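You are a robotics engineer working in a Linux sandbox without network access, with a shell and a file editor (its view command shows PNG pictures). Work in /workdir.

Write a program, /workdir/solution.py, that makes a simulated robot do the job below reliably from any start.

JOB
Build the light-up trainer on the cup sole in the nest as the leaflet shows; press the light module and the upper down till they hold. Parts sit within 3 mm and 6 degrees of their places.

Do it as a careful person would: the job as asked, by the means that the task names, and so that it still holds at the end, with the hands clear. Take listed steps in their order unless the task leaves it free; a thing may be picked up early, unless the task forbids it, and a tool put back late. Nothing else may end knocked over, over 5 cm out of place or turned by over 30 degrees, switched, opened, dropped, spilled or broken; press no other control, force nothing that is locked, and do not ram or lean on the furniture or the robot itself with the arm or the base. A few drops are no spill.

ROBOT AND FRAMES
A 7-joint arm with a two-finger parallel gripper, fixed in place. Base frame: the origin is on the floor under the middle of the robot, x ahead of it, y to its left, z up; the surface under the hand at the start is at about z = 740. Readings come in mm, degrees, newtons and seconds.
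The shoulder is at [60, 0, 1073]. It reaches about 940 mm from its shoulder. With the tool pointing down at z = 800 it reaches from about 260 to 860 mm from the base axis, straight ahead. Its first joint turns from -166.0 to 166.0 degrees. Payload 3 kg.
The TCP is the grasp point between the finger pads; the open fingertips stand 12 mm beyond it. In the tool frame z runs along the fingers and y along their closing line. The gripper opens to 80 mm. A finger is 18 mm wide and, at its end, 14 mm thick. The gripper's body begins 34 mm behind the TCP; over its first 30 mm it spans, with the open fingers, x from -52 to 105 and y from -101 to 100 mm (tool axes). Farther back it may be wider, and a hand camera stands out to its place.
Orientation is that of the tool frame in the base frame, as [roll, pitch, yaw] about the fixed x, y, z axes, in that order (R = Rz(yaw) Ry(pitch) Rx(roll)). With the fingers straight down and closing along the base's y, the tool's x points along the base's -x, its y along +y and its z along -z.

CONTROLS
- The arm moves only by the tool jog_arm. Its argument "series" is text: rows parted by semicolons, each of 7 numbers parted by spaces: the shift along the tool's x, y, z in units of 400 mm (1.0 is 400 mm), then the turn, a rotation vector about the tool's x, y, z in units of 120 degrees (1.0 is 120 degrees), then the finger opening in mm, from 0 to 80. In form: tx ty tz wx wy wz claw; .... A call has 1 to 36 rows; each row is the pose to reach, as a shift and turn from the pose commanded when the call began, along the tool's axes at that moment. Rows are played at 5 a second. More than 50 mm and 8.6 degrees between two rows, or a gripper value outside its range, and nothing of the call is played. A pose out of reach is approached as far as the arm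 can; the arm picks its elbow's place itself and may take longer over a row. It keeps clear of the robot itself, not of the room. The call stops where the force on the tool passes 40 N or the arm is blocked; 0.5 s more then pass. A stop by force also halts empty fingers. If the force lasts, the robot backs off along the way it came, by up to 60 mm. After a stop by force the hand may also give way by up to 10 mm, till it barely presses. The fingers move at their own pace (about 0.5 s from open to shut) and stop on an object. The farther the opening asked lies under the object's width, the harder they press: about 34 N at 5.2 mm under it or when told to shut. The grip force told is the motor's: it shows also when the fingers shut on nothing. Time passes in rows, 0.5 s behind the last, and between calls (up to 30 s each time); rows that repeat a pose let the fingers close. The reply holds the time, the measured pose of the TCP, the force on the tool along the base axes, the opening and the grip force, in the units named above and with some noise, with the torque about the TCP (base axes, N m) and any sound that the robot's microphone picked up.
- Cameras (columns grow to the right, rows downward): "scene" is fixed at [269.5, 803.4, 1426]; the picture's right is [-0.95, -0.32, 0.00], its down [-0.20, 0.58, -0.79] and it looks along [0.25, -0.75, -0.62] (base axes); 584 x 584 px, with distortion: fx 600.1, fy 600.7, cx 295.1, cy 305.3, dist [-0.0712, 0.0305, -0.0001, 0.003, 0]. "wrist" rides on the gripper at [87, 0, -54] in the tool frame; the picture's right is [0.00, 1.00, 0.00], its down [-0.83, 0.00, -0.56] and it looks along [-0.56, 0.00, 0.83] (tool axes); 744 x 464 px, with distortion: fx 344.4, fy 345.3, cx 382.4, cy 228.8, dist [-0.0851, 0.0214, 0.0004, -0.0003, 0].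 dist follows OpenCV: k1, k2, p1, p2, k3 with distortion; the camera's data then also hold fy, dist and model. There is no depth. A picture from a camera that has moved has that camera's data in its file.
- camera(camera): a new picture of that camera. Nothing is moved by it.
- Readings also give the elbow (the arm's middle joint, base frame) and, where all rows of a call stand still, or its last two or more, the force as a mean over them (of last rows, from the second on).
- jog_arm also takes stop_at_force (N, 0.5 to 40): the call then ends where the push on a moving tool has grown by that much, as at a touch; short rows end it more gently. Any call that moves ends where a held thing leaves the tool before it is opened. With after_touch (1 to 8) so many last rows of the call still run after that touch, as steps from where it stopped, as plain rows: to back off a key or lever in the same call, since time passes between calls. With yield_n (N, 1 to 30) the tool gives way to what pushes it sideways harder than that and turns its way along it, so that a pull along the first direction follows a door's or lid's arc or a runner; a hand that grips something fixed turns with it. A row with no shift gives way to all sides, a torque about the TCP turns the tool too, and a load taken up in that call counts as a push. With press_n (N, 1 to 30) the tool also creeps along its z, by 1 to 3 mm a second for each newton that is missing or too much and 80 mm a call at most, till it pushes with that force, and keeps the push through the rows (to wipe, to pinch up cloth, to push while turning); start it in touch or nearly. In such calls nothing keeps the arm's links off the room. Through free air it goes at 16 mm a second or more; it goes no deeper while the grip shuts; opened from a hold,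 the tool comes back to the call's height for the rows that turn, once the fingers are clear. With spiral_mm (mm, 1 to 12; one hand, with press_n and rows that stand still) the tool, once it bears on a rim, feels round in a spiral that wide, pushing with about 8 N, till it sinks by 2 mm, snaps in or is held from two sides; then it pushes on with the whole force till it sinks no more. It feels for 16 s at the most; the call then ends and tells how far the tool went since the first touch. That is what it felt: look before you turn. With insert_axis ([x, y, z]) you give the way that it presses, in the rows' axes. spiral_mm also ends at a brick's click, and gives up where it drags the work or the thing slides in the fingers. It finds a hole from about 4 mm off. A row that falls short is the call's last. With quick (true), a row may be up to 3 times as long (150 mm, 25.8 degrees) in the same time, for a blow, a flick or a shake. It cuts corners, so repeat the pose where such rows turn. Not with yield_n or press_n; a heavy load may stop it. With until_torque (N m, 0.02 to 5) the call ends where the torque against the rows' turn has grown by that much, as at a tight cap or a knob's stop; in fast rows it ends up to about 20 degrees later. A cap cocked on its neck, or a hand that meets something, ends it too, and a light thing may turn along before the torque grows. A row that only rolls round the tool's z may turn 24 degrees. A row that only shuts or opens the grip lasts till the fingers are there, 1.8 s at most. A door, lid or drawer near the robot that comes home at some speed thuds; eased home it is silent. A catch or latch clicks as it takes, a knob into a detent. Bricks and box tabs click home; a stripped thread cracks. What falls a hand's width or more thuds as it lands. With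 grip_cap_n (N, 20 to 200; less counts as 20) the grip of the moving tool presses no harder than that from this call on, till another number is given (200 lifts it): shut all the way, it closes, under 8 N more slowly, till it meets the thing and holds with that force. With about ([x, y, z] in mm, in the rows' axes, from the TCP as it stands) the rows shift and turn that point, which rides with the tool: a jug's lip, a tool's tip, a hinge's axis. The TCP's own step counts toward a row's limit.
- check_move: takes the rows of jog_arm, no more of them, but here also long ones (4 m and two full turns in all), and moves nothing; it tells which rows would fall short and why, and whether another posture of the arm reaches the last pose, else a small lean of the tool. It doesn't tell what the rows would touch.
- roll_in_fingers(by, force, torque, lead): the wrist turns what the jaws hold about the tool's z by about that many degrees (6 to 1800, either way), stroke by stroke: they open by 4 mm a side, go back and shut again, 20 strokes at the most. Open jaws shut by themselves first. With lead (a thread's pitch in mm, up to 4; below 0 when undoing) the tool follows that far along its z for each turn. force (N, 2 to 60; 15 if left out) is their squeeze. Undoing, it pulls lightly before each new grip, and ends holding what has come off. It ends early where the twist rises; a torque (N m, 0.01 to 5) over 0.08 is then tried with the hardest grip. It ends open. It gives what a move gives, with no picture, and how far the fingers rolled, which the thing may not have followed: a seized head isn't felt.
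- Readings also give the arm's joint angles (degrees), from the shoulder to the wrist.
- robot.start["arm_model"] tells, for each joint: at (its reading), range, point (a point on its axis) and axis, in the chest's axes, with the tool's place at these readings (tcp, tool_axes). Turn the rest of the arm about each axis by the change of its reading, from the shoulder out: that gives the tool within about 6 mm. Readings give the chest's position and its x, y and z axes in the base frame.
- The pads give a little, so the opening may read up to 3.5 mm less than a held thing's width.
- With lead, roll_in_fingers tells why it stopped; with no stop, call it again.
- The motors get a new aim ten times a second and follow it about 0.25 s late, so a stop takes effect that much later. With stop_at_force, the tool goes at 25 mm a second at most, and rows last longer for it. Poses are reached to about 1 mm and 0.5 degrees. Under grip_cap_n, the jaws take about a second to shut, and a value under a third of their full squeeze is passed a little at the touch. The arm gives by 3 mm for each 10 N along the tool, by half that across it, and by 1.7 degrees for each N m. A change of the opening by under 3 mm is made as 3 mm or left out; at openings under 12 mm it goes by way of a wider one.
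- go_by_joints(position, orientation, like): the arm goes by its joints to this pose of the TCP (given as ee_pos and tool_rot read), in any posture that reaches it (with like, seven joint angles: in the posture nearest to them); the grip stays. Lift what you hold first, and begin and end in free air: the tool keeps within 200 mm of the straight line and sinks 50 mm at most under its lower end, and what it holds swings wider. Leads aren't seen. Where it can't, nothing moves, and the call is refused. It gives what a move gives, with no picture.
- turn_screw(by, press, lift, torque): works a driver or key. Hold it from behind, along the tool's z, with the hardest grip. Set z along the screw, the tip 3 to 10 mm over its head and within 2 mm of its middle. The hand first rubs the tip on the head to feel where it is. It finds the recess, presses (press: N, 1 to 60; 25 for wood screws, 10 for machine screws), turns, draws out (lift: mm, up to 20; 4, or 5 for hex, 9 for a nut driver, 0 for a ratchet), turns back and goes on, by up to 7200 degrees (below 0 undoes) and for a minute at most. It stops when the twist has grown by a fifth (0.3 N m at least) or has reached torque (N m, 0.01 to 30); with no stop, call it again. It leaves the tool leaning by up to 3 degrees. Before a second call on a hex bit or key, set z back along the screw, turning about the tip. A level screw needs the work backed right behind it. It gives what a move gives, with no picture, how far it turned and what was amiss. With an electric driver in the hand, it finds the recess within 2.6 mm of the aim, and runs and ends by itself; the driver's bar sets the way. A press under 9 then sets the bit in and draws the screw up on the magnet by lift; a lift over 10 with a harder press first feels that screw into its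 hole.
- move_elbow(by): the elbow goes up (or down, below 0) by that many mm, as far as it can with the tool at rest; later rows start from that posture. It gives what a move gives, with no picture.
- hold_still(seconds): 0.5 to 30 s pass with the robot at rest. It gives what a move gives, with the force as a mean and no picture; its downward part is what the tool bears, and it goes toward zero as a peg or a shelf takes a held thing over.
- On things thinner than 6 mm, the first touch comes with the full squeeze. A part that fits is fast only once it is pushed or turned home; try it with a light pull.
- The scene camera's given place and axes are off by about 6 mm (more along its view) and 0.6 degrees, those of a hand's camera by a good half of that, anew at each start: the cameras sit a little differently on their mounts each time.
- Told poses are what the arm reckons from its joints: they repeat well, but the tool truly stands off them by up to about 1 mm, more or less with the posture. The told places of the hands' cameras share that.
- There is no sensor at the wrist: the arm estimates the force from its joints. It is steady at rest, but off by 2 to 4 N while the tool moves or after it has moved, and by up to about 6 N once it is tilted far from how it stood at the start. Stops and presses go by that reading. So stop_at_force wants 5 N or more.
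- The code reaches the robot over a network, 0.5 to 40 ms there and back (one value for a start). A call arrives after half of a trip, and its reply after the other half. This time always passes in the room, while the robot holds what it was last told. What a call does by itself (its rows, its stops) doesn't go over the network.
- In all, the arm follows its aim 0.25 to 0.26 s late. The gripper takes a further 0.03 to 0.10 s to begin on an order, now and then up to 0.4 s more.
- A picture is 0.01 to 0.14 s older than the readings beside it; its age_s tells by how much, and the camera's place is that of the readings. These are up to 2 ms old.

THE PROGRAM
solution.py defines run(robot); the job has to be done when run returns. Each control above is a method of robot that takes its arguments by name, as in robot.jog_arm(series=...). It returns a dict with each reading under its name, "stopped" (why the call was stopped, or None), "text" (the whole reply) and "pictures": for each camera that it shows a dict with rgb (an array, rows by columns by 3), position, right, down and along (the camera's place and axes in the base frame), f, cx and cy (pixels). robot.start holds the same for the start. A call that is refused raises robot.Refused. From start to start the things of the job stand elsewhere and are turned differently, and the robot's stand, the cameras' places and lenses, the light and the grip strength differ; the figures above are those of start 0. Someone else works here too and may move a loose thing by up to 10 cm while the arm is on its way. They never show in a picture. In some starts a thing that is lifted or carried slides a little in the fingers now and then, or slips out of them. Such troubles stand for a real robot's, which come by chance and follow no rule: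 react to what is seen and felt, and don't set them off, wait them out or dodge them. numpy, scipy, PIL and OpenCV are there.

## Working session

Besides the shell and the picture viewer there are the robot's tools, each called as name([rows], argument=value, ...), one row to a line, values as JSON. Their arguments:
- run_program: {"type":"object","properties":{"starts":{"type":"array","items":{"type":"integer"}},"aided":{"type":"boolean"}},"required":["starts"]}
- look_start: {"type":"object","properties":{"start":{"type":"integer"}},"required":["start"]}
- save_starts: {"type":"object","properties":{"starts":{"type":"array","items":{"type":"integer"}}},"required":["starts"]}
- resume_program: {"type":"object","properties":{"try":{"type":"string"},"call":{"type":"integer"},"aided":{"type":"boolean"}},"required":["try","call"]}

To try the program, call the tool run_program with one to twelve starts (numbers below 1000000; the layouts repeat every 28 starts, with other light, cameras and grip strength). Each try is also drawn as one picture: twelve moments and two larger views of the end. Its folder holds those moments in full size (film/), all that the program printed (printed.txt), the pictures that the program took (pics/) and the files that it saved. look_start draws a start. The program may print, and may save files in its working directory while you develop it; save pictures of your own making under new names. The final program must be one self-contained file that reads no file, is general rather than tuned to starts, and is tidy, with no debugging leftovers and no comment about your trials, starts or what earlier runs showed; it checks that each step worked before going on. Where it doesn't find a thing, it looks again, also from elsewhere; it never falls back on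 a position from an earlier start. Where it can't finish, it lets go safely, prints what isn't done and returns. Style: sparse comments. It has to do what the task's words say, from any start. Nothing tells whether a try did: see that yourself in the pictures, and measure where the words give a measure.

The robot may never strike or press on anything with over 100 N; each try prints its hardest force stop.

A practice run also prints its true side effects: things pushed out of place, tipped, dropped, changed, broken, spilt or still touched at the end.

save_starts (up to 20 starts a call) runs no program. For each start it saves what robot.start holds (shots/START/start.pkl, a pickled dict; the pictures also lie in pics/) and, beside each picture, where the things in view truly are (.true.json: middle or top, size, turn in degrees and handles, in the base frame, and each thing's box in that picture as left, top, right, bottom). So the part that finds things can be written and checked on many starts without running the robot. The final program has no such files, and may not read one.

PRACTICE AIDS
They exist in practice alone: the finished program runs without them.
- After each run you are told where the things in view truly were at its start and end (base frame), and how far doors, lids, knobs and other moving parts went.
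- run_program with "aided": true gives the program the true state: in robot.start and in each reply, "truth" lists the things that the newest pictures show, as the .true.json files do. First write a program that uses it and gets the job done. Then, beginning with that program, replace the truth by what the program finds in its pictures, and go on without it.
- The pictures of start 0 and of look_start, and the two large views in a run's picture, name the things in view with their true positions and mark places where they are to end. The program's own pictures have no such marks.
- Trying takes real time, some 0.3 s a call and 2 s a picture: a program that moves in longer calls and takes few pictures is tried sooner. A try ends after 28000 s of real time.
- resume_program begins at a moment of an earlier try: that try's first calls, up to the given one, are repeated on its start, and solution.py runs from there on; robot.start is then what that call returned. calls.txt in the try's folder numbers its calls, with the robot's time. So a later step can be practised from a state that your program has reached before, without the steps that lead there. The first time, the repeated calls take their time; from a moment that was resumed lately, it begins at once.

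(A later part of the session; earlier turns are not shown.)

```bash
cd /workdir && sed -n 278,340p dev/src/60_job.py && cat dev/src/40_bench.py dev/src/50_grips.py
```

```text
    def set_down(self, landing):
        arm, kind = self.arm, self.kind
        self.travel(landing + 30 * UP)
        arm.move(landing + (5 if kind.small else 12) * UP, 10)
        arm.touch(landing - (8 if kind is UPPER else 0.5) * UP, 6, 2)
        self.leave()

    def leave(self):
        """Lets go of a part that is down on the bench."""
        arm, kind, pose = self.arm, self.kind, self.arm.pose @ self.held
        arm.open(self.grip.width + 8)
        arm.open(self.grip.width + 16)
        arm.move(back(arm.aim, 50), 12)
        rest = max(kind.rests, key=lambda r: r.R[2] @ pose.R[2])
        self.bench.loose.append(Part(kind, resting(rest, pose.yaw, kind.middle, pose(kind.middle))))
        arm.let_go_at = None

    def shift(self, part):
        """Puts a part onto open bench, upright if that can be done in one go."""
        def feasible():
            for grip, attitude, cost in sorted(ways_to_move(part), key=lambda m: m[2] + chance * self.rng.random()):
                opening, room = self.opening(part, part.pose @ grip.pose, grip)
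                if opening:
                    rank = 0 if part.on_bench else cost - 10 * room + chance * self.rng.random()
                    yield rank, grip, attitude, opening

        obstacles, chance, moves = self.bench.obstacles(part), 12 * self.setbacks, feasible()
        spots = self.bench.spots(part.kind, part.middle, obstacles)
        if part.on_bench and (part.upright or part.kind.small):
            spots = [spot for spot in spots if np.linalg.norm(spot - part.middle) > 45]
        while batch := list(islice(moves, 1 if part.on_bench else 30)):
            for _, grip, attitude, opening in sorted(batch, key=lambda m: m[0]):
                landing = self.landing(grip, part.kind, attitude, spots, obstacles)
                if landing:
                    log('shift', part.kind.name, self.arm.polar(part.pose @ grip.pose).round(), self.arm.polar(landing).round(), self.sole.inv @ part.pose @ grip.pose, round(opening - grip.width))  #D
                    self.grasp(part, part.pose, grip, opening)
                    return self.set_down(landing)
        if part.kind is UPPER and part.on_bench and not part.upright:
            return self.slide(part)
        if part.kind.small:
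            self.rub(part)
        raise Mishap('the %s could not be taken where it lay' % part.kind.name)

    def rub(self, part):
        """Rubs a part that the fingers cannot get round toward more room; one that is cocked in its pocket drops in."""
        arm, obstacles = self.arm, self.bench.obstacles(part)
        standing = [solid for solid in obstacles if solid.high[2] > part.middle[2]]
        ways = sorted(lift(disc(16, 12), 0.0), key=lambda way: self.rng.random() * (1 + self.setbacks) - sum(
            clearance([part.solid.at(Pose(way * k))], standing) for k in (0.3, 1)))
        top = vec(*part.middle[:2], part.solid.high[2])
        for way, loop, off in product(ways, (0.35, 0.2), (-0.3, 0, 0.3, 0.6)):
            path = [t * way + loop * (way - rz(720 * t) @ way) for t in np.linspace(0, 1, 36) ** 1.3]
            tools = [pointing(top + TIP + off * way, yaw) for yaw in range(0, 360, 30)]
            for tool in sorted(tools, key=lambda t: arm.effort(t, arm.aim)):
                if all(arm.room(tool + shift - UP, 0, obstacles, 1, 0.5) > 0 for shift in path[::3]):
                    log('rub', self.sole.inv @ tool, self.sole.R.T @ way, loop)  #D
                    arm.claw, arm.let_go_at = 0.0, part.middle
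                    self.travel(tool + 25 * UP)
                    arm.move(tool + 8 * UP, 8)
                    arm.touch(tool - 6 * UP, 5)
                    log('  touched', self.sole.inv(arm.pose(TIP)), arm.last['ft_force'])  #D
                    arm.play([arm.aim + shift - 1.5 * UP for shift in path], stop_at_force=18)
                    log('  rubbed', self.sole.inv(arm.pose(TIP)), arm.last['ft_force'])  #D
# ---------------------------------------------------------------- the bench
# Its frame: origin on the top under the sole, x along the bench, y away from the robot.

WORK_AREA = rounded(1160, 720, 10) + (-25, -20)
LEAFLET_ZONE = Solid(np.vstack([box(-290, 290, 165, 440, 0, 0), box(-290, 290, 315, 440, 270, 270)]))
SURROUNDINGS = [Solid(box(-1500, 1500, -1500, 1500, -200, -1.5)), Solid(box(-1500, 1500, 410, 900, 0, 1200)),
                Solid(box(580, 1500, -300, 410, 0, 50))]


class Bench:
    """What is known to stand where."""

    def __init__(self, sole, shoulder):
        self.sole, self.shoulder = sole, shoulder
        self.frame = flat(*sole.p[:2], TABLE, sole.yaw + (180 if sole.inv(shoulder)[1] > 0 else 0))
        self.nest, self.walls, self.cup = [s.at(sole) for s in NEST], [s.at(sole) for s in WALLS], CUP.at(sole)
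        self.fixed = [solid.at(self.frame) for solid in SURROUNDINGS] + self.nest
        self.leaflet = LEAFLET_ZONE.at(self.frame)
        self.loose, self.fitted = [], []

    def obstacles(self, but=None):
        """The cup counts as filled, except when a part is to be fetched from it."""
        cup = self.walls if but and not but.on_bench else [self.cup]
        return self.fixed + [self.leaflet] + cup + [part.solid for part in self.loose + self.fitted if part is not but]

    def within(self, point):
        return inside(WORK_AREA, self.frame.inv(point))[0] > 0

    def may_hold(self, point):
        """Whether a stray part can be there; what seems to lie deep in the cup is an empty pocket."""
        return self.within(point) and (inside(WALL, self.sole.inv(point))[0] < 0 or self.sole.inv(point)[2] > -1)

    def unblocked(self, view, kind, on_bench=True):
        """The view without what may hide a part of this kind or be taken for one."""
        if kind is UPPER:
            return view
        solids = [self.leaflet.points] + [part.solid.points for part in self.loose if part.kind is UPPER]
        if on_bench:
            solids += [solid.points for solid in (*self.nest, self.cup)]
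        else:
            solids += [part.solid.points for part in self.loose if part.kind is kind and part.on_bench]
            solids += [part.solid.points for part in self.fitted if part.kind is kind]
            if kind.small:
                sight = unit(self.sole.inv(view.eye.p) - lift(WALL, 0.0))
                solids += [wall.points for wall, s, n in zip(self.walls, sight, OUTWARD) if s[:2] @ n > -0.08]
        clear = view.without(solids)
        if kind is MODULE:
            plate = dilate(view.cover([self.nest[1].points]), 3) & ~view.cover([self.sole(lift(WALL, RIM))])
            clear.hidden |= plate & (view.grey < 0.55)
        return clear

    def update(self, view, kinds=KINDS, distance=480):
        """Takes in what a picture shows of the parts on the bench; gives those that it found."""
        def near(point):
            return np.linalg.norm(point - view.eye.p) < distance and self.within(point)

        found = []
        for kind in kinds:
            clear = self.unblocked(view, kind)
            new = find_parts(clear, kind, near)
            if not kind.small:
                new = [part for part in new if part.score > 0.78 or clearance([part.solid], [self.leaflet]) > 0]
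                new = sorted(new, key=lambda part: part.score)[-1:]
            for old in [part for part in self.loose if part.kind is kind]:
                twins = [part for part in new if np.linalg.norm(part.middle - old.middle) < (14 if kind.small else 200)]
                right, shown = filled(clear, kind, old.pose)
                if twins and distance > 400 and twins[0].score < old.score and right > 0.6:
                    new.remove(twins[0])
                elif twins or (near(old.middle) and shown > 0.6 and right < 0.25):
                    self.loose.remove(old)
            self.loose += new
            found += new
        return found

    def spots(self, kind, near, obstacles):
        """Places of open bench in easy reach, nearest first; if possible with room for the hand at any turn."""
        places = self.frame(vec(*[(x, y, 0) for x in range(-460, 381, 30) for y in range(-300, 121, 30)]))
        places = places[np.argsort(np.linalg.norm(places - near, axis=1))]
        reach = np.linalg.norm((places - self.shoulder)[:, :2], axis=1)
        edge = inside(WORK_AREA, self.frame.inv(places))
        for space, hand in ((65, 120), (50, 50)) if kind.small else ((135, 135), (110, 110), (60, 60)):
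            zone = [Solid(slab(disc(space, 12), 2, 50)), Solid(slab(disc(hand, 12), 55, 200))]
            free = [p for p in places[(reach > 400) & (reach < 690) & (edge > space)]
                    if clearance([solid.at(Pose(p)) for solid in zone], obstacles, 1) > 0]
            if len(free) > 3:
                break
        return free


# ---------------------------------------------------------------- grips

BITE = 3.8
WAIST = vec(-3, 0.2)
LEANS = (0, 15, -15, 28, -28, 38, -38, 44, 50)


class Grip:
    """The tool's pose in a part's frame, the part's width between the fingers, and the doubt about that width."""

    def __init__(self, pose, width, doubt=0.0):
        self.pose, self.width, self.doubt = pose, width, doubt


def both_ways(pose, width, doubt=0.0):
    """A grip with the camera on either side."""
    return [Grip(pose @ flat(0, 0, 0, side), width, doubt) for side in (0, 180)]


def pocket_grips(pocket):
    """Only the top edge is taken, so that the part is in its pocket before the fingertips meet its neighbours."""
    tool = pointing(TIP + (*pocket.off, HEIGHT - BITE), pocket.yaw)
    return both_ways(tool, np.ptp(tool.inv(pocket.kind.points)[:, 1]))


def waist_grips(lean=0.0, shift=0.0):
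    tips = pointing((*WAIST + (shift, 0), 1.5 + 9 * abs(np.sin(np.radians(lean)))), 0, lean)
    return both_ways(back(tips, TIP[2]), 40.6, 5)


def cone_grips(lean=0.0, skew=0.0):
    """The last's cone is taken lengthwise."""
    return both_ways(Pose((*CONE, UPPER_HEIGHT - 1), rz(skew) @ rx(-lean) @ rz(90) @ DOWN), 63.0)


def vamp_grips(part):
    """Grips between the sole and the vamp of an upper that lies on its side, the deepest and squarest first."""
    side, grips = np.sign(part.pose.R[2, 1]), []
    for x, lean, roll in product((40, 55, 70), (0, 15, 30, -10, 42, -25), (0, 10, 20, 30, 40)):
        height = np.interp(x, (40, 70), (56, 44))
        for grip in both_ways(Pose((x, 10 * side, height / 2), rx(-side * (90 + roll)) @ DOWN @ ry(lean)), 0):
            for by in range(-2, 22, 2):
                if clearance([piece.at(back(grip.pose, by)) for piece in HAND], [UPPER.body], 4) >= 4:
                    cost = by + roll / 2 + x / 10 + 2 * max(abs(lean - 10) - 20, 0)
                    grips.append((cost, Grip(back(grip.pose, by), height + 8, 12)))
                    break
    return [grip for _, grip in sorted(grips, key=lambda g: g[0])]


def ways_to_move(part):
    """Grips on a part however it lies, each with the attitude to set it down in and a cost."""
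    if part.kind is MIDSOLE:
        return [(grip, np.eye(3), abs(lean) + 2 * abs(shift))
                for lean in LEANS[:-2] for shift in (0, -8, -16) for grip in waist_grips(lean, shift)]
    if part.kind is UPPER:
        side = np.sign(part.pose.R[2, 1]) if part.pose.tilt > 45 else 0
        leans = side * vec(48, 55, 65, 78, 90, 102) if side else vec(0, 20, -20, 40, -40)
        # The upper's weight turns it a little further in the fingers.
        return [(grip, rx(7 * side), abs(lean) / 3 + abs(skew))
                for lean in leans for skew in (0, 10, -10, 20, -20) for grip in cone_grips(lean, skew)]
    return [move for yaw, cost in closing_lines(part) for loose in ((0,) if part.on_bench else (0, 150))
            for move in ways_across(part, yaw, cost + loose)]


def closing_lines(part):
    """Headings across a small part, each with a cost that grows where the jaws would not meet it squarely."""
    widths = np.ptp(part.solid.points[:, :2] @ disc(1, 180)[:90].T, axis=0)
    square = [k for k in range(90) if widths[k] <= min(widths[k - 6], widths[k - 1], widths[k - 89], widths[k - 84])]
    slope = abs(np.roll(widths, 3) - np.roll(widths, -3))
    return [(2 * k, 0) for k in square] + [(2 * k, 60 * slope[k] + 60 * (widths[k] - widths.min() > 1))
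                                           for k in range(0, 90, 9)]


def sides(part, yaw, within):
    """Points spread over the two sides of a part that jaws closing along this heading meet first."""
    reach, rng = part.solid.points @ rz(yaw)[:, 0], np.random.default_rng(0)
    corners = [part.solid.points[r > r.max() - within] for r in (reach, -reach)]
    return [rng.dirichlet(np.full(len(c), 1 / len(c)), 200) @ c for c in corners]


def ways_across(part, yaw, cost):
    """A part that is tipped is turned about the closing line, far enough to fall upright."""
    def tilt(R):
        return Pose(R=R).tilt if part.kind is MODULE else np.degrees(np.arccos(min(abs(R[2, 2]), 1)))

    R, moves, tipped = part.pose.R, [], part.on_bench and not part.upright
    faces = sides(part, yaw, 1 + min(cost / 30, 3 if part.on_bench else 5))
    width = np.ptp(part.solid.points @ rz(yaw)[:, 0])
    doubt = max(0 if part.on_bench else 5, width - 8 if cost > 50 else 0)
    for side, lean, past, off in product((90, -90), LEANS, (3, -1, -4), (0, 6, -6)):
        tool = pointing(part.middle, yaw + side, lean) @ Pose((off, 0, past - TIP[2]))
        tool += UP * max(0, part.solid.low[2] + 1.5 - min(f.low[2] for f in fingers(tool, 0)))
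        bite = min(np.minimum(9 - abs(x), TIP[2] - z).max() for x, _, z in (tool.inv(face).T for face in faces))
        if bite < 1.8:
            continue
        grip, price = Grip(part.pose.inv @ tool, width, doubt), cost + abs(lean) + 2 * abs(off) + 10 * max(6 - bite, 0)
        moves.append((grip, R, price + 400 * tipped))
        for swing in (84, -84, 77, -77, 70, -70, 63, -63) if tipped else ():
            turned = turn(tool.R[:, 1] * swing) @ R
            if tilt(turned) < tilt(R) - abs(swing) + 3:
                moves.append((grip, turned, price + 5 * (90 - abs(swing))))
    return moves
```

```bash
cd /workdir && cat dev/src/20_vision.py
```

```text
# ---------------------------------------------------------------- pictures

def fill(canvas, uv, value=1):
    cv2.fillPoly(canvas, [np.int32(np.clip(uv, -3e4, 3e4) * 16)], value, shift=4)


def hull(uv):
    return cv2.convexHull(np.float32(uv), returnPoints=False)[:, 0]


def dilate(mask, r):
    return cv2.dilate(np.uint8(mask), cv2.getStructuringElement(cv2.MORPH_ELLIPSE, (2 * r + 1,) * 2)) > 0


def inside(outline, points):
    """Signed distance of each point to an outline, positive inside."""
    o = np.float32(outline)
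    return np.array([cv2.pointPolygonTest(o, (float(x), float(y)), True) for x, y in np.atleast_2d(points)[:, :2]])


def told_pose(pic):
    return Pose(pic['position'], Rotation.from_matrix(vec(pic['right'], pic['down'], pic['along']).T).as_matrix())


class View:
    """One picture, white-balanced so that the bench top is 1."""

    def __init__(self, reply, camera='wrist', mount=Pose(), ahead=0.0):
        pic = reply['pictures'][camera]
        self.pic = pic  #D
        self.told = told_pose(pic)
        self.eye = self.told @ mount
        self.tool = back(self.told, ahead) @ CAMERA.inv
        self.focal = vec(pic['f'], pic.get('fy', pic['f']))
        self.centre = vec(pic['cx'], pic['cy'])
        self.dist = vec(*pic.get('dist', [0] * 5))
        rgb = np.float32(pic['rgb'])
        self.shape = rgb.shape[:2]
        some = rgb[::4, ::4].reshape(-1, 3)
        level = some.mean(1)
        pale = (np.ptp(some, axis=1) < 0.22 * level) & (level >= np.percentile(level, 40))
        white = np.median(some[pale] if pale.sum() > 200 else some, 0)
        self.rgb = cv2.GaussianBlur(rgb / np.float32(white), (0, 0), 0.7)
        self.grey = self.rgb.mean(2)
        self.hue, self.sat, _ = cv2.split(cv2.cvtColor(self.rgb, cv2.COLOR_RGB2HSV))
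        self.coloured, self.likeness = cache(self.coloured), cache(self.likeness)
        self.hidden = np.zeros(self.shape, bool)
        if camera == 'wrist':
            self.hidden = dilate(self.cover([self.tool(h) for h in finger_hulls(reply['width'])]),
                                 3 if mount.p.any() else 14)

    def project(self, points, eye=None):
        eye = eye or self.eye
        c = (np.atleast_2d(points) - eye.p) @ eye.R
        depth = np.maximum(c[:, 2], np.hypot(c[:, 0], c[:, 1]) / 2.2 + 1e-6)
        x, y = c[:, 0] / depth, c[:, 1] / depth
        k1, k2, p1, p2, k3 = self.dist
        r = x * x + y * y
        return np.c_[x * k + 2 * p1 * x * y + p2 * (r + 2 * x * x),
                     y * k + p1 * (r + 2 * y * y) + 2 * p2 * x * y] * self.focal + self.centre

    def rays(self, uv):
        n = (np.atleast_2d(uv) - self.centre) / self.focal
        n = cv2.undistortPoints(n.reshape(-1, 1, 2), np.eye(3), self.dist).reshape(-1, 2)
        return lift(n, 1.0) @ self.eye.R.T

    def on_level(self, uv, z):
        d = self.rays(uv)
        return self.eye.p + d * ((z - self.eye.p[2]) / np.minimum(d[:, 2], -1e-3))[:, None]

    def sees(self, uv, margin=2):
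        ok = np.all((uv >= margin) & (uv < vec(*self.shape[::-1]) - 1 - margin), 1)
        k = np.int32(np.round(uv[ok]))
        ok[ok] = ~self.hidden[k[:, 1], k[:, 0]]
        return ok

    def cover(self, solids):
        """The pixels that these convex solids take up."""
        canvas = np.zeros(self.shape, np.uint8)
        for points in solids:
            uv = self.project(points)
            fill(canvas, uv[hull(uv)])
        return canvas > 0

    def without(self, solids, margin=3):
        """This view with what the solids take up left out."""
        view = copy(self)
        view.hidden = self.hidden | dilate(self.cover(solids), margin)
        return view

    def from_above(self, image, frame, half, mm):
        """The image laid onto the xy plane of a frame; NaN where it isn't seen."""
        x, y = np.meshgrid(*[np.arange(-round(h / mm), round(h / mm) + 1) * mm for h in half])
        uv = np.float32(self.project(frame(lift(np.c_[x.ravel(), y.ravel()], 0.0)))).reshape(*x.shape, 2)
        image = np.where(self.hidden, np.float32(np.nan), np.float32(image))
        return cv2.remap(image, uv, None, cv2.INTER_LINEAR, borderValue=np.nan)

    def coloured(self, colour):
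        if colour == DARK:
            return (self.grey < 0.42) & (self.sat < 0.4)
        if colour == PALE:
            return (self.grey > 0.55) & (self.sat < 0.3)
        low, high, least = colour
        return ((self.hue - low) % 360 < high - low) & (self.sat > least) & (self.grey > 0.1)

    def likeness(self, colour):
        """An image that falls off at the outline of a thing of this colour."""
        if colour in (DARK, PALE):
            return np.minimum(self.grey, 0.9) * (1 if colour == PALE else -1)
        middle, half = (colour[0] + colour[1]) / 2, (colour[1] - colour[0]) / 2
        return self.sat * np.clip(1.6 - abs(wrap(self.hue - middle)) / (half + 22), 0, 1)

    def edges(self, image, uv, normal, reach, least):
        """The steepest fall of the image along each normal."""
        t = np.arange(-reach - 1, reach + 1.01, 0.25)
        at = uv[:, None] + normal[:, None] * t[:, None]
        profile = map_coordinates(image, [at[..., 1], at[..., 0]], order=1, mode='nearest')
        fall, t = profile[:, :-8] - profile[:, 8:], t[4:-4]
        k, top = fall.argmax(1), fall.max(1)
        weight = np.maximum(fall - 0.6 * top[:, None], 0) * (abs(t - t[k, None]) < 2)
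        found = uv + normal * ((weight * t).sum(1) / (weight.sum(1) + 1e-9))[:, None]
        return found, (k > 0) & (k < len(t) - 1) & (top > least) & self.sees(found) & self.sees(uv)


def solve(misfit, x, scale, spread, rounds=4):
    """Robust Gauss-Newton. Residuals are weighed against `scale`, and x is drawn to 0 against `spread`."""
    x = np.array(x, float)
    stiff = np.ones(len(x)) / np.square(spread)
    for _ in range(rounds):
        r = misfit(x)
        J = np.array([(misfit(x + step) - r) / 0.01 for step in 0.01 * np.eye(len(x))])
        Jw = J / (scale ** 2 + r * r / 2)
        x -= np.linalg.solve(Jw @ J.T + np.diag(stiff), Jw @ r + stiff * x)
    return x


# ---------------------------------------------------------------- the nest and its pockets

def nest_candidates(view):
    """Rough poses of dark frames with a pale inside and a pale surround, best first."""
    mm, half = 5.0, 1100
    grey = view.from_above(view.grey, flat(0, 0, TABLE + FLOOR, 0), (half, half), mm)
    seen = np.isfinite(grey)
    dark = np.where(seen, np.clip((0.66 - np.nan_to_num(grey)) / 0.16, 0, 1), 0.4).astype(np.float32)
    best, turned = np.full(dark.shape, -9.0), np.zeros(dark.shape)
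    for yaw in range(0, 180, 6):
        kernel = np.zeros((81, 81), np.float32)
        for outline, zone in ((rounded(350, 200, 40), 1), (rounded(310, 160, 20), 0), (rounded(264, 128, 6), 2),
                              (rounded(232, 92, 40), 0), (rounded(190, 60, 28), 3)):
            fill(kernel, outline @ rz(yaw)[:2, :2].T / mm + 40, zone)
        kernel = sum(w * (kernel == zone) / np.sum(kernel == zone) for zone, w in ((1, -0.8), (2, 1), (3, -0.6)))
        score = cv2.filter2D(dark, -1, np.float32(kernel))
        turned[score > best] = yaw
        best = np.maximum(best, score)
    found = []
    while len(found) < 3 and best.max() > 0.12:
        row, col = np.unravel_index(best.argmax(), best.shape)
        found.append((best.max(), flat(col * mm - half, row * mm - half, TABLE + FLOOR, turned[row, col])))
        cv2.circle(best, (int(col), int(row)), 24, -9, -1)
    return found


def match_pockets(view, rough):
    """The pose near a rough one, either way round, at which the pattern of pockets fits best."""
    pattern = np.ones((61, 201), np.float32)
    for pocket in POCKETS:
        fill(pattern, pocket.outline + (100, 30), 0)
    pattern = cv2.GaussianBlur(pattern, (0, 0), 0.8)
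    best = (-1, rough)
    for yaw in np.r_[-14:15:2, 166:195:2]:
        frame = rough @ flat(0, 0, 0, yaw)
        grey = np.nan_to_num(view.from_above(view.grey, frame, (145, 75), 1.0), nan=0.6)
        score = cv2.matchTemplate(grey, pattern, cv2.TM_CCOEFF_NORMED)
        row, col = np.unravel_index(score.argmax(), score.shape)
        if score.max() > best[0]:
            best = (score.max(), frame @ flat(col - 45, row - 45, 0, 0))
    return best


def pocket_edges(view, eye, sole, pockets, reach):
    """Model points on the rims of empty pockets, where they show in the picture, and the normals there."""
    points, side = map(np.vstack, zip(*[along(p.outline, 2.5) for p in pockets]))
    points = lift(points, 0.0)
    uv = view.project(sole(points), eye)
    tangent = unit(view.project(sole(points + lift(side, 0.0)), eye) - uv)
    normal = np.c_[-tangent[:, 1], tangent[:, 0]]
    found, ok = view.edges(-view.grey, uv, normal, reach, 0.045)
    sight = sole.inv(eye.p) - points
    clear = inside(WALL, points + sight * (RIM + 1) / sight[:, 2:]) > 0
    ok &= clear
    return points[ok], found[ok], normal[ok]


def calibrate(views, sole):
    """The hand camera's offset on its mount and the sole's pose, from views all round."""
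    def unpack(x):
        return Pose(x[:3], turn(x[3:6])), sole.moved(np.r_[x[6:9], 0, 0, x[9]])

    def misfit(x):
        mount, pose = unpack(x)
        return np.concatenate([np.sum((v.project(pose(P), v.told @ mount) - uv) * n, 1)
                               for v, (P, uv, n) in zip(views, seen)])

    x = np.zeros(10)
    rough = [match_pockets(v, sole)[1] for v in views]
    seen = [pocket_edges(v, v.eye, pose, POCKETS, 5) for v, pose in zip(views, rough)]
    for reach, scale in ((4, 3.0), (2.5, 0.8), (2, 0.4), (2, 0.4)):
        x = solve(misfit, x, scale, (1, 1, 1, 0.15, 0.15, 0.15, 20, 20, 0.2, 5), 6)
        error = np.median(abs(misfit(x)))
        mount, pose = unpack(x)
        seen = [pocket_edges(v, v.told @ mount, pose, POCKETS, reach) for v in views]
    return mount, pose, error


def track_sole(view, sole, pockets):
    """The sole has a little play in the nest: its pose as the rims of these empty pockets show it."""
    def misfit(x):
        return np.sum((view.project(sole.moved(x @ ON_LEVEL)(P)) - uv) * n, 1)

    x = np.zeros(3)
    for reach in (6, 3, 2):
        P, uv, n = pocket_edges(view, view.eye, sole.moved(x @ ON_LEVEL), pockets, reach)
        if len(P) < 15:
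            return sole
        x = solve(misfit, x, reach / 5, (0.7, 0.7, 0.15))
    log('track', x, len(P), round(np.median(abs(misfit(x))), 2))  #D
    return sole.moved(x @ ON_LEVEL) if np.median(abs(misfit(x))) < 0.5 else sole


# ---------------------------------------------------------------- parts

class Part:
    def __init__(self, kind, pose, score=1.0):
        self.kind, self.pose, self.score = kind, pose, score
        self.solid, self.middle = kind.solid.at(pose), pose(kind.middle)
        self.upright = pose.tilt < 8
        gap, cosine = (3, 0.99) if kind.small else (8, 0.95 if kind is UPPER else 0.99)
        self.on_bench = abs(self.solid.low[2] - TABLE) < gap and any(
            self.alike(rest.R[2], pose.R[2]) > cosine for rest in kind.rests)

    def alike(self, a, b):
        """The cosine between two directions in the part's frame, allowing for its symmetry."""
        if not self.kind.period:
            a, b = [vec(np.hypot(*d[:2]), d[2]) for d in (a, b)]
        return abs(a) @ abs(b) if self.kind.small else a @ b

    def sits_at(self, seat):
        off, (x, y, z) = seat.inv @ self.pose, seat.inv(self.middle) - self.kind.middle
        askew = abs(wrap(off.yaw, self.kind.period)) if self.kind.period else 0
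        return np.hypot(x, y) < 4.5 and abs(z) < 4.5 and off.tilt < (20 if self.kind.small else 5) and askew < 6


def outline_edges(view, patch, pose, reach):
    """Points on a patch's outline, the edges found near them, the normals there, and how many were in sight."""
    uv = view.project(pose(patch.points))
    a = hull(uv)
    b = np.roll(a, -1)
    s = np.r_[0, np.cumsum(np.linalg.norm(uv[b] - uv[a], axis=1))]
    at = (np.linspace(0, 1, int(np.clip(s[-1] / 2, 24, 160)), endpoint=False) + 0.001) * s[-1]
    k = np.searchsorted(s, at) - 1
    a, b = a[k], b[k]
    points = patch.points[a] + (patch.points[b] - patch.points[a]) * ((at - s[k]) / (s[k + 1] - s[k]))[:, None]
    tangent = unit(uv[b] - uv[a])
    normal = np.c_[tangent[:, 1], -tangent[:, 0]]
    start = view.project(pose(points))
    found, ok = view.edges(view.likeness(patch.colour), start, normal, reach, 0.1)
    return points[ok], found[ok], normal[ok], max(view.sees(start).sum(), 0.4 * len(ok))


def fit(views, kind, pose, free, reaches, spread=30.0):
    """Moves a pose along the free directions till the part's outlines lie on edges; also gives the share that do."""
    def misfit(x):
        moved = pose.moved(x @ free)
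        return np.concatenate([np.sum((v.project(moved(P)) - uv) * n, 1) for v, P, uv, n, _ in seen])

    x, share = np.zeros(len(free)), 0.0
    for reach in reaches:
        now = pose.moved(x @ free)
        seen = [(v, *outline_edges(v, patch, now, reach))
                for v in views for patch in kind.patches if patch.shows(now, v.eye)]
        if sum(len(s[1]) for s in seen) < 10:
            return pose, 0.0
        x = solve(misfit, x, max(0.4, reach / 4), spread, 3)
        share = np.sum(abs(misfit(x)) < (0.8 if kind.small else 2)) / sum(s[-1] for s in seen)
    return pose.moved(x @ free), share


def filled(view, kind, pose):
    """How much of a part's patches has the right colour at this pose, and how much of them is in sight."""
    right, shown = [], []
    for patch in kind.patches:
        if patch.shows(pose, view.eye):
            uv = view.project(pose(patch.samples))
            seen = view.sees(uv)
            col, row = np.int32(np.round(uv[seen])).T
            right.append(view.coloured(patch.colour)[row, col].sum() / len(uv))
            shown.append(seen.mean())
    return sum(right) / max(sum(shown), 1e-9), np.mean(shown)


def overlap(view, blob, points):
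    """Intersection over union of a convex solid's outline with a blob of pixels."""
    uv = view.project(points)
    low = np.int32(np.floor(uv.min(0))) - 1
    size = np.int32(np.ceil(uv.max(0))) + 2 - low
    canvas = np.zeros(size[::-1], np.uint8)
    fill(canvas, (uv[hull(uv)] - uv.mean(0)) * (1 - 1.0 / size.mean()) + uv.mean(0) - low)
    shown = view.sees(np.argwhere(canvas)[:, ::-1] + low, 0).sum()
    k = blob - low
    k = k[np.all((k >= 0) & (k < size), 1)]
    both = canvas[k[:, 1], k[:, 0]].sum()
    return both / (shown + len(blob) - both + 1e-9)


def resting(rest, yaw, point, place):
    """The pose of a part that rests on the bench with one of its points over a place."""
    pose = flat(0, 0, TABLE, yaw) @ rest
    return pose + (place - pose(point)) * (1, 1, 0)


def disc_side(view, pose):
    """A pose of the light module, turned over if its pale disc shows that to be needed."""
    over = pose @ Pose(HEIGHT * UP, rx(180))
    facing, away = (pose, over) if pose.inv(view.eye.p)[2] > HEIGHT / 2 else (over, pose)
    col, row = view.project(facing(lift(disc(4, 8), HEIGHT))).T
    return facing if np.mean(map_coordinates(view.grey, [row, col], order=1, mode='nearest')) > 0.42 else away


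def fit_small(view, kind, blob):
    """The resting pose of a small part that best explains a blob of pixels."""
    tries = []
    for n, rest in enumerate(kind.rests):
        place = view.on_level(blob.mean(0), TABLE + rest(kind.middle)[2])[0]
        span = kind.period or (180 if n else 1)
        poses = [resting(rest, yaw, kind.middle, place) for yaw in range(0, span, 10)]
        fits = np.array([overlap(view, blob, p(kind.points)) for p in poses])
        peaks = [k for k in np.argsort(-fits) if fits[k] >= max(fits[k - 1], fits[(k + 1) % len(fits)])]
        tries += [(fits[k], poses[k]) for k in peaks[:2]]
    parts = []
    for first, pose in tries:
        if first >= max(0.4, max(t[0] for t in tries) - 0.15):
            pose, share = fit([view], kind, disc_side(view, pose) if kind is MODULE else pose, ON_LEVEL, (5, 3, 2))
            score = (overlap(view, blob, pose(kind.points)) + share) / 2
            parts.append(Part(kind, pose, score - (0.06 if pose.tilt > 8 else 0)))
    return max(parts, key=lambda p: p.score, default=None)


def fit_large(view, kind, contour):
    """The resting pose of the midsole or the upper whose first patch best explains a contour."""
    anchor = kind.patches[0].middle if kind is UPPER else kind.middle
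    tries = []
    for rest in kind.rests:
        ring = view.on_level(contour, TABLE + rest(anchor)[2])
        place = vec(*cv2.minAreaRect(np.float32(ring[:, :2]))[0], 0)
        tries += [resting(rest, yaw, anchor, place) for yaw in range(0, 360, 8)]
    right, shown = vec(*[filled(view, kind, pose) for pose in tries]).T
    parts = []
    for k in {*np.argsort(-right * shown ** 0.3)[:3], *np.argsort(-right * shown ** 1.5)[:3]}:
        pose, share = fit([view], kind, tries[k], ON_LEVEL, (14, 8, 5, 3))
        right, shown = filled(view, kind, pose)
        parts.append(Part(kind, pose, (right + min(1, share / 0.7)) / 2 * shown ** 0.3))
    return max(parts, key=lambda p: p.score)


def find_parts(view, kind, allowed):
    """All parts of a kind that rest on the bench, at places that allowed(point) accepts."""
    patch = kind.patches[0]
    mask = cv2.morphologyEx(np.uint8(view.coloured(patch.colour) & ~view.hidden), cv2.MORPH_CLOSE, np.ones((3, 3)))
    parts = []
    for contour in cv2.findContours(mask, cv2.RETR_EXTERNAL, cv2.CHAIN_APPROX_SIMPLE)[0]:
        at = view.on_level(contour[:, 0].mean(0), TABLE + 8)[0]
        if cv2.contourArea(contour) < 25 or not allowed(at):
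            continue
        canvas = np.zeros(view.shape, np.uint8)
        cv2.drawContours(canvas, [cv2.convexHull(contour) if kind is MODULE else contour], 0, 1, -1)
        blob = np.argwhere(canvas & ~view.hidden)[:, ::-1]
        uv = view.project(patch.points - patch.middle + at)
        size = len(blob) / cv2.contourArea(np.float32(uv[hull(uv)]))
        if not kind.small:
            parts += [fit_large(view, kind, contour[:, 0])] if size > (2 if kind is MIDSOLE else 0.1) else []
        elif 0.25 < size < 3.5:
            found = [fit_small(view, kind, blob)]
            if size > 1.2 and (not found[0] or found[0].score < 0.6):
                spread = blob - blob.mean(0)
                side = spread @ np.linalg.eigh(spread.T @ spread)[1][:, 1] > 0
                found = [fit_small(view, kind, blob[half]) for half in (side, ~side)]
            parts += found
    return [p for p in parts if p and p.score > (0.5 if kind.small else 0.6)]


def blobs(view, kind):
    """The pixels of each area that has a kind's main colour and is not too large for it."""
    mask = np.uint8(view.coloured(kind.patches[0].colour) & ~view.hidden)
    _, labels, stats, _ = cv2.connectedComponentsWithStats(cv2.morphologyEx(mask, cv2.MORPH_OPEN, np.ones((3, 3))))
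    span = 2.6 * kind.radius * view.focal[0] / (view.eye.p[2] - TABLE - 60)
    return [np.argwhere(labels == k)[:, ::-1] for k in range(1, len(stats))
            if stats[k, 4] > 40 and stats[k, 2:4].max() < span]


def find_leaflet(view, rough):
    """The leaflet, somewhere near a rough pose, or None."""
    poses = []
    for blob, cone in product(blobs(view, LEAFLET), LEAFLET.patches[:3]):
        place = view.on_level(blob.mean(0), TABLE + cone.middle[2])[0]
        poses += [resting(Pose(), rough.yaw + off, cone.middle, place) for off in range(-20, 21, 2)]
    poses = [pose for pose in poses if pose.gap(rough)[0] < 250]
    if poses:
        pose = max(poses, key=lambda p: np.prod(filled(view, LEAFLET, p)))
        pose, share = fit([view], LEAFLET, pose, ON_LEVEL, (8, 5, 3))
        log('leaflet', rough.inv @ pose, np.round([*filled(view, LEAFLET, pose), share], 2))  #D
        if np.prod(filled(view, LEAFLET, pose)) > 0.5 and share > 0.5:
            return Part(LEAFLET, pose)
    return None


def crossing(views, pixels):
    """The point nearest to the rays through these pixels, and its distance from the first."""
    rays = [unit(view.rays(uv)[0]) for view, uv in zip(views, pixels)]
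    across = [np.eye(3) - np.outer(d, d) for d in rays]
    point = np.linalg.solve(sum(across), sum(A @ view.eye.p for A, view in zip(across, views)))
    return point, np.linalg.norm(across[0] @ (point - views[0].eye.p))


def fit_anyhow(sightings, kind, place):
    """A part in any attitude that explains a blob in each of several views, by a narrowing random search."""
    def project(view, points, R, p):
        return view.project((points @ R.transpose(0, 2, 1) + p[:, None]).reshape(-1, 3)).reshape(len(p), -1, 2)

    def merit(R, p):
        total = 0
        for view, extents, distance in zip(views, outlines, distances):
            scale = view.focal[0] / np.linalg.norm(place - view.eye.p) * kind.radius / 8
            uv = project(view, kind.main, R, p)
            short = np.maximum(extents - (uv @ compass).max(1), 0)
            beyond = map_coordinates(distance, uv.T[::-1], order=1).T
            total -= np.log1p(np.square(short / scale)).mean(1) + np.log1p(np.square(beyond / scale)).mean(1)
            for mark in kind.marks:
                col, row = project(view, mark.samples, R, p).T
                hit = map_coordinates(np.uint8(view.coloured(mark.colour)), [row, col], order=0).mean(0)
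                facing = np.sum(unit(view.eye.p - p - R @ mark.middle) * (R @ mark.faces), 1) > 0.3
                total += facing * (hit - 0.5)
        return total

    compass, rng, views = disc(1, 16).T, np.random.default_rng(0), [view for view, _ in sightings]
    outlines, distances = [(blob @ compass).max(0) + 0.5 for _, blob in sightings], []
    for view, blob in sightings:
        other = np.uint8(~view.hidden)
        other[blob[:, 1], blob[:, 0]] = 0
        distances.append(cv2.distanceTransform(other, cv2.DIST_L2, 3))
    R = Rotation.from_quat(rng.normal(size=(4000, 4))).as_matrix()
    R = R[R[:, 2, 2] > (0.6 if kind is MIDSOLE else -0.5 if kind is UPPER else -1)]
    at = np.tile(place, (len(R), 1))
    anchor = (kind.main.min(0) + kind.main.max(0)) / 2
    for step in 0.8 ** np.arange(16):
        best = np.repeat(np.argsort(-merit(R, at - R @ anchor))[:40], 12)
        shake = step * rng.normal(size=(len(best), 6)) * (np.arange(len(best)) % 12 > 0)[:, None]
        R, at = turn(9 * shake[:, :3]) @ R[best], at[best] + shake[:, 3:] * kind.radius / 9
    over = kind.small and kind is not MODULE and R[0, 2, 2] < 0
    pose = Pose(at[0], R[0] @ rx(180 if over else 0)) @ Pose(-anchor)
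    pose, share = fit(views, kind, pose, np.eye(6), (3, 2, 2) if kind.small else (10, 6, 4, 3), 3)
    score = (np.mean([filled(view, kind, pose)[0] for view in views]) + share) / 2
    # A part's foot is lost in shadow, so it seems a little high.
    return Part(kind, pose - UP * kind.small, score)


def likely_places(seen, kind, allowed):
    """Where blobs of two views meet, those of the largest blobs first."""
    places = []
    for (a, these), (b, those) in combinations(seen, 2):
        for one, other in product(these, those):
            place, miss = crossing((a, b), (one.mean(0), other.mean(0)))
            if miss < kind.radius / 4 and -8 < place[2] - TABLE < (100 if kind.small else 170) and allowed(place):
                places.append((min(len(one), len(other)), place))
    return [place for _, place in sorted(places, key=lambda p: -p[0])]


def find_by_disc(views, allowed):
    """The light module as its pale disc shows it, or None; its dark body hardly stands out against the nest."""
    def contrast(pose):
        rings = [pose(lift(grown(along(MODULE.outline, 2)[0], by), HEIGHT)) for by in (-1.2, 1.2)]
        grey = [[map_coordinates(v.grey, v.project(ring).T[::-1], order=1) for ring in rings] for v in views]
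        return np.minimum(abs(np.diff(grey, axis=1)), 0.15).mean()

    for place in likely_places([(view, blobs(view, DISC)) for view in views], DISC, allowed):
        pose, share = fit(views, DISC, Pose(place), np.eye(6)[:5], (5, 3, 2, 2), 10)
        log('disc', pose, share)  #D
        if share > 0.5:
            return Part(MODULE, max([pose @ flat(0, 0, -HEIGHT, yaw) for yaw in range(0, 180, 3)], key=contrast))
    return None


def find_stray(views, kind, allowed):
    """The part of this kind that shows best in views from several sides, however it lies, or None."""
    seen, parts = [(view, blobs(view, kind)) for view in views], []
    for place in likely_places(seen, kind, allowed):
        if len(parts) < 4 and all(np.linalg.norm(place - part.middle) > kind.radius for part in parts):
            sightings = []
            for view, found in seen:
                reach = kind.radius * view.focal[0] / np.linalg.norm(place - view.eye.p)
                near = [blob for blob in found if np.linalg.norm(blob.mean(0) - view.project(place)) < reach]
                sightings += [(view, np.vstack(near))] if near else []
            parts.append(fit_anyhow(sightings, kind, place))
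    log('strays', [(p.pose, round(p.score, 2)) for p in parts])  #D
    return max([p for p in parts if p.score > 0.55 and allowed(p.middle)], key=lambda p: p.score, default=None)
```

```bash
cd /workdir && cat dev/src/00_base.py dev/src/10_models.py
```

```text
"""Builds the light-up trainer on the cup sole in the nest. Units: mm, degrees, newtons."""
from contextlib import suppress
from copy import copy
from functools import cache, partial
from heapq import heappop, heappush
from itertools import combinations, islice, product, takewhile

import cv2
import numpy as np
from scipy.ndimage import map_coordinates
from scipy.spatial import ConvexHull
from scipy.spatial.transform import Rotation

# ---------------------------------------------------------------- geometry

TABLE = 740.0
DOWN = np.diag([-1.0, 1.0, -1.0])
UP = np.array([0.0, 0.0, 1.0])
ON_LEVEL = np.eye(6)[[0, 1, 5]]


def vec(*a):
    return np.array(a, float)


def unit(a):
    return a / np.linalg.norm(a, axis=-1, keepdims=True)


def turn(w):
    return Rotation.from_rotvec(w, degrees=True).as_matrix()


def rotvec(R):
    return Rotation.from_matrix(R).as_rotvec(degrees=True)


def rx(a):
    return turn([a, 0, 0])


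def ry(a):
    return turn([0, a, 0])


def rz(a):
    return turn([0, 0, a])


def wrap(a, period=360.0):
    return (a + period / 2) % period - period / 2


def heading(v):
    return np.degrees(np.arctan2(v[1], v[0]))


class Pose:
    def __init__(self, p=(0, 0, 0), R=np.eye(3)):
        self.p, self.R = np.array(p, float), np.array(R, float)

    def __call__(self, points):
        return np.asarray(points, float) @ self.R.T + self.p

    def __matmul__(self, other):
        return Pose(self(other.p), self.R @ other.R)

    def __add__(self, shift):
        return Pose(self.p + shift, self.R)

    def __sub__(self, shift):
        return Pose(self.p - shift, self.R)

    @property
    def inv(self):
        return Pose(-self.p @ self.R, self.R.T)

    @property
    def yaw(self):
        return heading(self.R[:, 0])

    @property
    def tilt(self):
        return np.degrees(np.arccos(np.clip(self.R[2, 2], -1, 1)))

    def moved(self, d):
        """Shifted by d[:3] and turned about its own origin by d[3:], both in the outer frame."""
        return Pose(self.p + d[:3], turn(d[3:]) @ self.R)

    def gap(self, other):
        return np.linalg.norm(self.p - other.p), np.linalg.norm(rotvec(self.R.T @ other.R))


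def flat(x, y, z, yaw):
    return Pose((x, y, z), rz(yaw))


def back(pose, by):
    return pose @ Pose((0, 0, -by))


def lift(xy, z):
    return np.c_[xy, np.broadcast_to(z, len(xy))]


def disc(r, n=32):
    a = np.arange(n) * 2 * np.pi / n
    return r * np.c_[np.cos(a), np.sin(a)]


def rounded(length, width, r, n=4):
    a = np.linspace(0, np.pi / 2, n)
    corners = [(1, 1), (-1, 1), (-1, -1), (1, -1)]
    return np.vstack([vec(*c) * vec(length / 2 - r, width / 2 - r)
                      + r * np.c_[np.cos(a + k * np.pi / 2), np.sin(a + k * np.pi / 2)]
                      for k, c in enumerate(corners)])


def grown(outline, by):
    """A counter-clockwise outline with each side moved outward."""
    side = unit(np.roll(outline, -1, 0) - outline)
    n = np.c_[side[:, 1], -side[:, 0]]
    m = n + np.roll(n, 1, 0)
    return outline + by * m / np.sum(m * n, 1, keepdims=True)


def along(outline, spacing):
    """Evenly spaced points of a closed outline, and its direction at each."""
    ring = np.vstack([outline, outline[:1]])
    s = np.r_[0, np.cumsum(np.linalg.norm(np.diff(ring, axis=0), axis=1))]
    n = int(s[-1] / spacing)
    at = (np.arange(n) + 0.5) * s[-1] / n
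    k = np.searchsorted(s, at) - 1
    side = unit(ring[k + 1] - ring[k])
    return ring[k] + side * (at - s[k])[:, None], side


def box(x0, x1, y0, y1, z0, z1):
    return vec(*[(x, y, z) for x in (x0, x1) for y in (y0, y1) for z in (z0, z1)])


def slab(outline, z0, z1):
    return np.vstack([lift(outline, z0), lift(outline, z1)])


class Solid:
    """A convex body."""

    def __init__(self, points, planes=None):
        if planes is None:
            shell = ConvexHull(points)
            points, planes = points[shell.vertices], np.unique(shell.equations.round(3), axis=0)
        self.points, self.planes = points, planes
        self.low, self.high = points.min(0), points.max(0)

    def at(self, pose):
        n = self.planes[:, :3] @ pose.R.T
        return Solid(pose(self.points), np.c_[n, self.planes[:, 3] - n @ pose.p])

    def beyond(self, points):
        return (points @ self.planes[:, :3].T + self.planes[:, 3]).min(0).max()


def clearance(these, those, enough=30.0):
    """A lower bound of the least distance between two lists of solids, up to `enough`."""
    if not these or not those:
        return enough
    low, high = np.array([b.low for b in those]), np.array([b.high for b in those])
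    for a in these:
        apart = np.maximum(low - a.high, a.low - high).max(1)
        for k in np.flatnonzero(apart < enough):
            enough = min(enough, max(apart[k], a.beyond(those[k].points), those[k].beyond(a.points)))
    return enough


# ---------------------------------------------------------------- the kit
# The sole's frame: x to the toe, z up, origin on the floor inside the cup.
# Each part's frame has its origin under its middle and lies like the sole's once it is fitted.

FLOOR = 21.6
RIM = 22.0
HEIGHT = 15.0
POCKET_DEPTH = 6.6
MIDSOLE_THICKNESS = 8.0
UPPER_HEIGHT = 115.0
WALL = vec((-108, 0), (-106, -9), (-100, -17), (-90, -23.5), (-80, -27), (-60, -31), (-40, -34), (-20, -36.5),
           (0, -39), (30, -41), (50, -39.6), (70, -34), (90, -24), (100, -17), (108, -6), (110, 5), (107, 17),
           (100, 27.6), (90, 34), (70, 41), (50, 42.4), (30, 42), (0, 39.5), (-20, 37), (-40, 34), (-60, 31.5),
           (-80, 27), (-90, 23.5), (-100, 17), (-106, 9))

# Colours: a range of hue and the least saturation.
RED, ORANGE, YELLOW, GREEN = (-38, 12, 0.28), (13, 34, 0.45), (41, 58, 0.56), (90, 140, 0.25)
MINT, BLUE, PURPLE, PINK, TAN = (148, 182, 0.4), (195, 228, 0.36), (245, 280, 0.33), (300, 345, 0.25), (30, 50, 0.33)
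DARK, PALE = 'dark', 'pale'


class Patch:
    """A convex piece of one colour. With `faces`, it shows from that side only."""

    def __init__(self, colour, points, faces=None):
        self.colour, self.points, self.faces = colour, points, faces
        self.middle = (points.min(0) + points.max(0)) / 2
        self.samples = np.vstack([points.mean(0) + (points - points.mean(0)) * k for k in (0.3, 0.6, 0.85)])

    def shows(self, pose, eye):
        return self.faces is None or unit(pose.inv(eye.p) - self.middle) @ self.faces > 0.3


class Kind:
    """A kind of part. `rests` are the ways it can lie on a level, `period` the turn that maps it onto itself."""

    def __init__(self, name, points, patches, rests, period=360):
        self.name, self.points, self.patches, self.rests, self.period = name, points, patches, rests, period
        self.solid = Solid(points)
        self.middle = (points.min(0) + points.max(0)) / 2
        self.small = np.ptp(points[:, 0]) < 100
        self.main = np.vstack([patch.points for patch in patches if patch.faces is None])
        self.marks = [patch for patch in patches if patch.faces is not None]
        self.radius = np.linalg.norm(self.main - self.main.mean(0), axis=1).max()


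def small_kind(name, colour, outline, period, tipped, marks=()):
    inner = grown(outline, -0.8)
    points = np.vstack([lift(inner, 0.0), slab(outline, 0.8, HEIGHT - 0.8), lift(inner, HEIGHT)])
    rests = [Pose(-UP * (points @ R.T)[:, 2].min(), R) for R in [np.eye(3), *tipped]]
    kind = Kind(name, points, [Patch(colour, points), *marks], rests, period)
    kind.outline = outline
    return kind


def midsole_kind():
    fore = vec((9.5, -20.1), (25.2, -39.1), (45.1, -38.4), (60.2, -35.6), (75.2, -30.6), (91.4, -22.7), (100.2, -15.7),
               (105, -9.3), (107.6, -1.8), (108, 9.4), (105.5, 17.9), (100.8, 24.9), (96.7, 28.7), (88.3, 33.7),
               (79.5, 36.9), (66, 39.9), (53.7, 41.2), (40.3, 41.3), (25.8, 40.2), (9.5, 20.5))
    heel = vec((-32.8, 20.5), (-42.8, 31.6), (-65.8, 28.7), (-81.9, 25), (-93.3, 20.1), (-100.8, 14.5), (-105.4, 6.9),
               (-106.3, -1), (-104.7, -8.1), (-99.4, -15.4), (-91, -20.8), (-76.6, -25.9), (-61.7, -28.8),
               (-43.1, -30.8), (-32.8, -20.1))
    waist = vec((-32.8, -20.1), (9.5, -20.1), (9.5, 20.5), (-32.8, 20.5))
    patches = [Patch(BLUE, slab(piece, 0.5, MIDSOLE_THICKNESS)) for piece in (waist, fore, heel)]
    return Kind('midsole', np.vstack([p.points for p in patches]), patches, [Pose()])


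def upper_kind():
    cone = np.vstack([lift(rounded(61, 33, 13) + (-63.5, 0), 97.0), lift(rounded(58, 31.6, 13) + CONE, UPPER_HEIGHT)])
    toe = vec((56, -32, 33), (74, -31, 28), (90, -21, 30), (102, -10, 31), (106, 6, 31), (101, 20, 31), (89, 32, 28),
              (81, 35, 28), (58, 36, 33), (59, -14, 45), (58, 19, 44), (85, 5, 41))
    side = vec((-65, 30, 3), (-11, 37, 1), (30, 42, 1), (55, 42, 3), (55, 42, 25), (0, 38, 32), (-65, 32, 40))
    patches = [Patch(MINT, cone), Patch(PINK, side, vec(0, 1, 0)), Patch(PINK, side * (1, -0.96, 1), vec(0, -1, 0)),
               Patch(DARK, toe, UP), Patch(TAN, slab(grown(WALL, -2), 0, 3), -UP)]
    body = np.vstack([slab(WALL[::2], 0, 28), slab(rounded(80, 48, 20, 3) + (-62, 0), 60, 100), toe])
    lying = [Pose(40.5 * UP, ry(-5.4) @ rx(roll)) for roll in (96, -96)]
    kind = Kind('lasted upper', np.vstack([body, cone]), patches, [Pose(), *lying])
    kind.body = Solid(body)
    return kind


def leaflet_kind():
    """The leaflet on its stand, known by the drawings of the last's cone, the midsole and the shoe from above."""
    board = Pose(R=rx(60))
    drawings = [(MINT, -53, 82.5, 14, 10, -15), (MINT, 87.5, 50.5, 19, 10, 0), (MINT, -171, 70, 10, 7, -10),
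                (BLUE, 126, 150, 17, 10, -12), (BLUE, 169, 139, 24, 13, -12), (DARK, 126, 51, 69, 28.5, 0)]
    patches = [Patch(colour, (board @ flat(x, y, 0, yaw))(lift(disc(1, 24) * (a, b), 0.0)))
               for colour, x, y, a, b, yaw in drawings]
    stand = np.vstack([board(box(-212, 212, 0, 308, -6, 2)), box(-212, 212, 195, 195, 0, 0)])
    return Kind('leaflet', stand, patches, [Pose()])


CONE = vec(-64, 0)
HEEL_POD = small_kind('heel pod', ORANGE, disc(10), 0, [rx(90)])
FORE_POD = small_kind('forefoot pod', GREEN, disc(10), 0, [rx(90)])
BAR = small_kind('light bar', RED, rounded(30, 8, 1.5), 180, [rx(90), ry(90)])
MODULE = small_kind('light module', DARK, rounded(28, 22, 2.5), 180, [rx(90), ry(90)],
                    [Patch(PALE, lift(disc(8.3), HEIGHT), UP)])
DISC = Kind('disc', slab(disc(8.3), -1, 0), [Patch(PALE, lift(disc(8.3), 0.0))], [])
ARCH = small_kind('arch support', PURPLE, rounded(18, 48, 4.5), 180, [ry(90)])
TOE_PAD = small_kind('toe pad', YELLOW, vec((-11, -20.5), (-9.5, -21.7), (3, -20), (11, -9), (11, 9), (3, 20),
                                            (-9.5, 21.7), (-11, 20.5)), 360, [ry(-90), ry(90)])
MIDSOLE, UPPER, LEAFLET = midsole_kind(), upper_kind(), leaflet_kind()
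KINDS = [UPPER, MIDSOLE, HEEL_POD, BAR, MODULE, ARCH, FORE_POD, TOE_PAD]


class Pocket:
    """A place for a small part. The hand stands turned by `yaw` and shifted by `off` to keep clear of the wall."""

    def __init__(self, kind, x, y, yaw=90, off=(0, 0)):
        self.kind, self.seat, self.yaw, self.off = kind, Pose((x, y, -POCKET_DEPTH)), yaw, vec(*off)
        self.outline = grown(kind.outline, 0.5 if kind.period else 0.42) + (x, y)


POCKETS = [Pocket(HEEL_POD, -89.1, 0, 0, (8, 0)), Pocket(HEEL_POD, -64, 15.5, 105), Pocket(HEEL_POD, -64, -15.5, 75),
           Pocket(BAR, -27, 25, off=(0, -3)), Pocket(BAR, -27, -25, off=(0, 3)), Pocket(MODULE, -29, 0),
           Pocket(ARCH, 9, 0), Pocket(FORE_POD, 44, 20), Pocket(FORE_POD, 44, -16), Pocket(TOE_PAD, 80, 4.1)]
MIDSOLE_SEAT = Pose((0, 0, HEIGHT - POCKET_DEPTH))
UPPER_SEAT = MIDSOLE_SEAT + MIDSOLE_THICKNESS * UP

NEST = [Solid(slab(rounded(296, 138, 8, 2) + (-3, 0), -FLOOR, -12)),
        Solid(slab(rounded(252, 122, 8, 2) + (-2.7, 0), -FLOOR, 0))]
CUP = Solid(slab(grown(WALL, 6.5), -10, RIM))
OUTWARD = unit(WALL - np.roll(WALL, 1, 0))[:, ::-1] * (1, -1)
WALLS = [Solid(slab(np.vstack([WALL[[k - 1, k]], grown(WALL, 6.5)[[k - 1, k]]]), 0, RIM)) for k in range(len(WALL))]

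CAMERA = Pose((86.6, 0, -54), ry(-34.2) @ rz(90))


def finger_hulls(width):
    """What the two fingers hide from the hand camera, in the tool frame."""
    pad = box(-9, 9, -1, 14, -6, 12)
    shank = np.vstack([box(-9, 9, 8, 15, -6, -6), box(-11, 11, 6, 27, -45, -26)])
    return [(piece + (0, width / 2, 0)) * (1, side, 1) for piece in (pad, shank) for side in (1, -1)]
```

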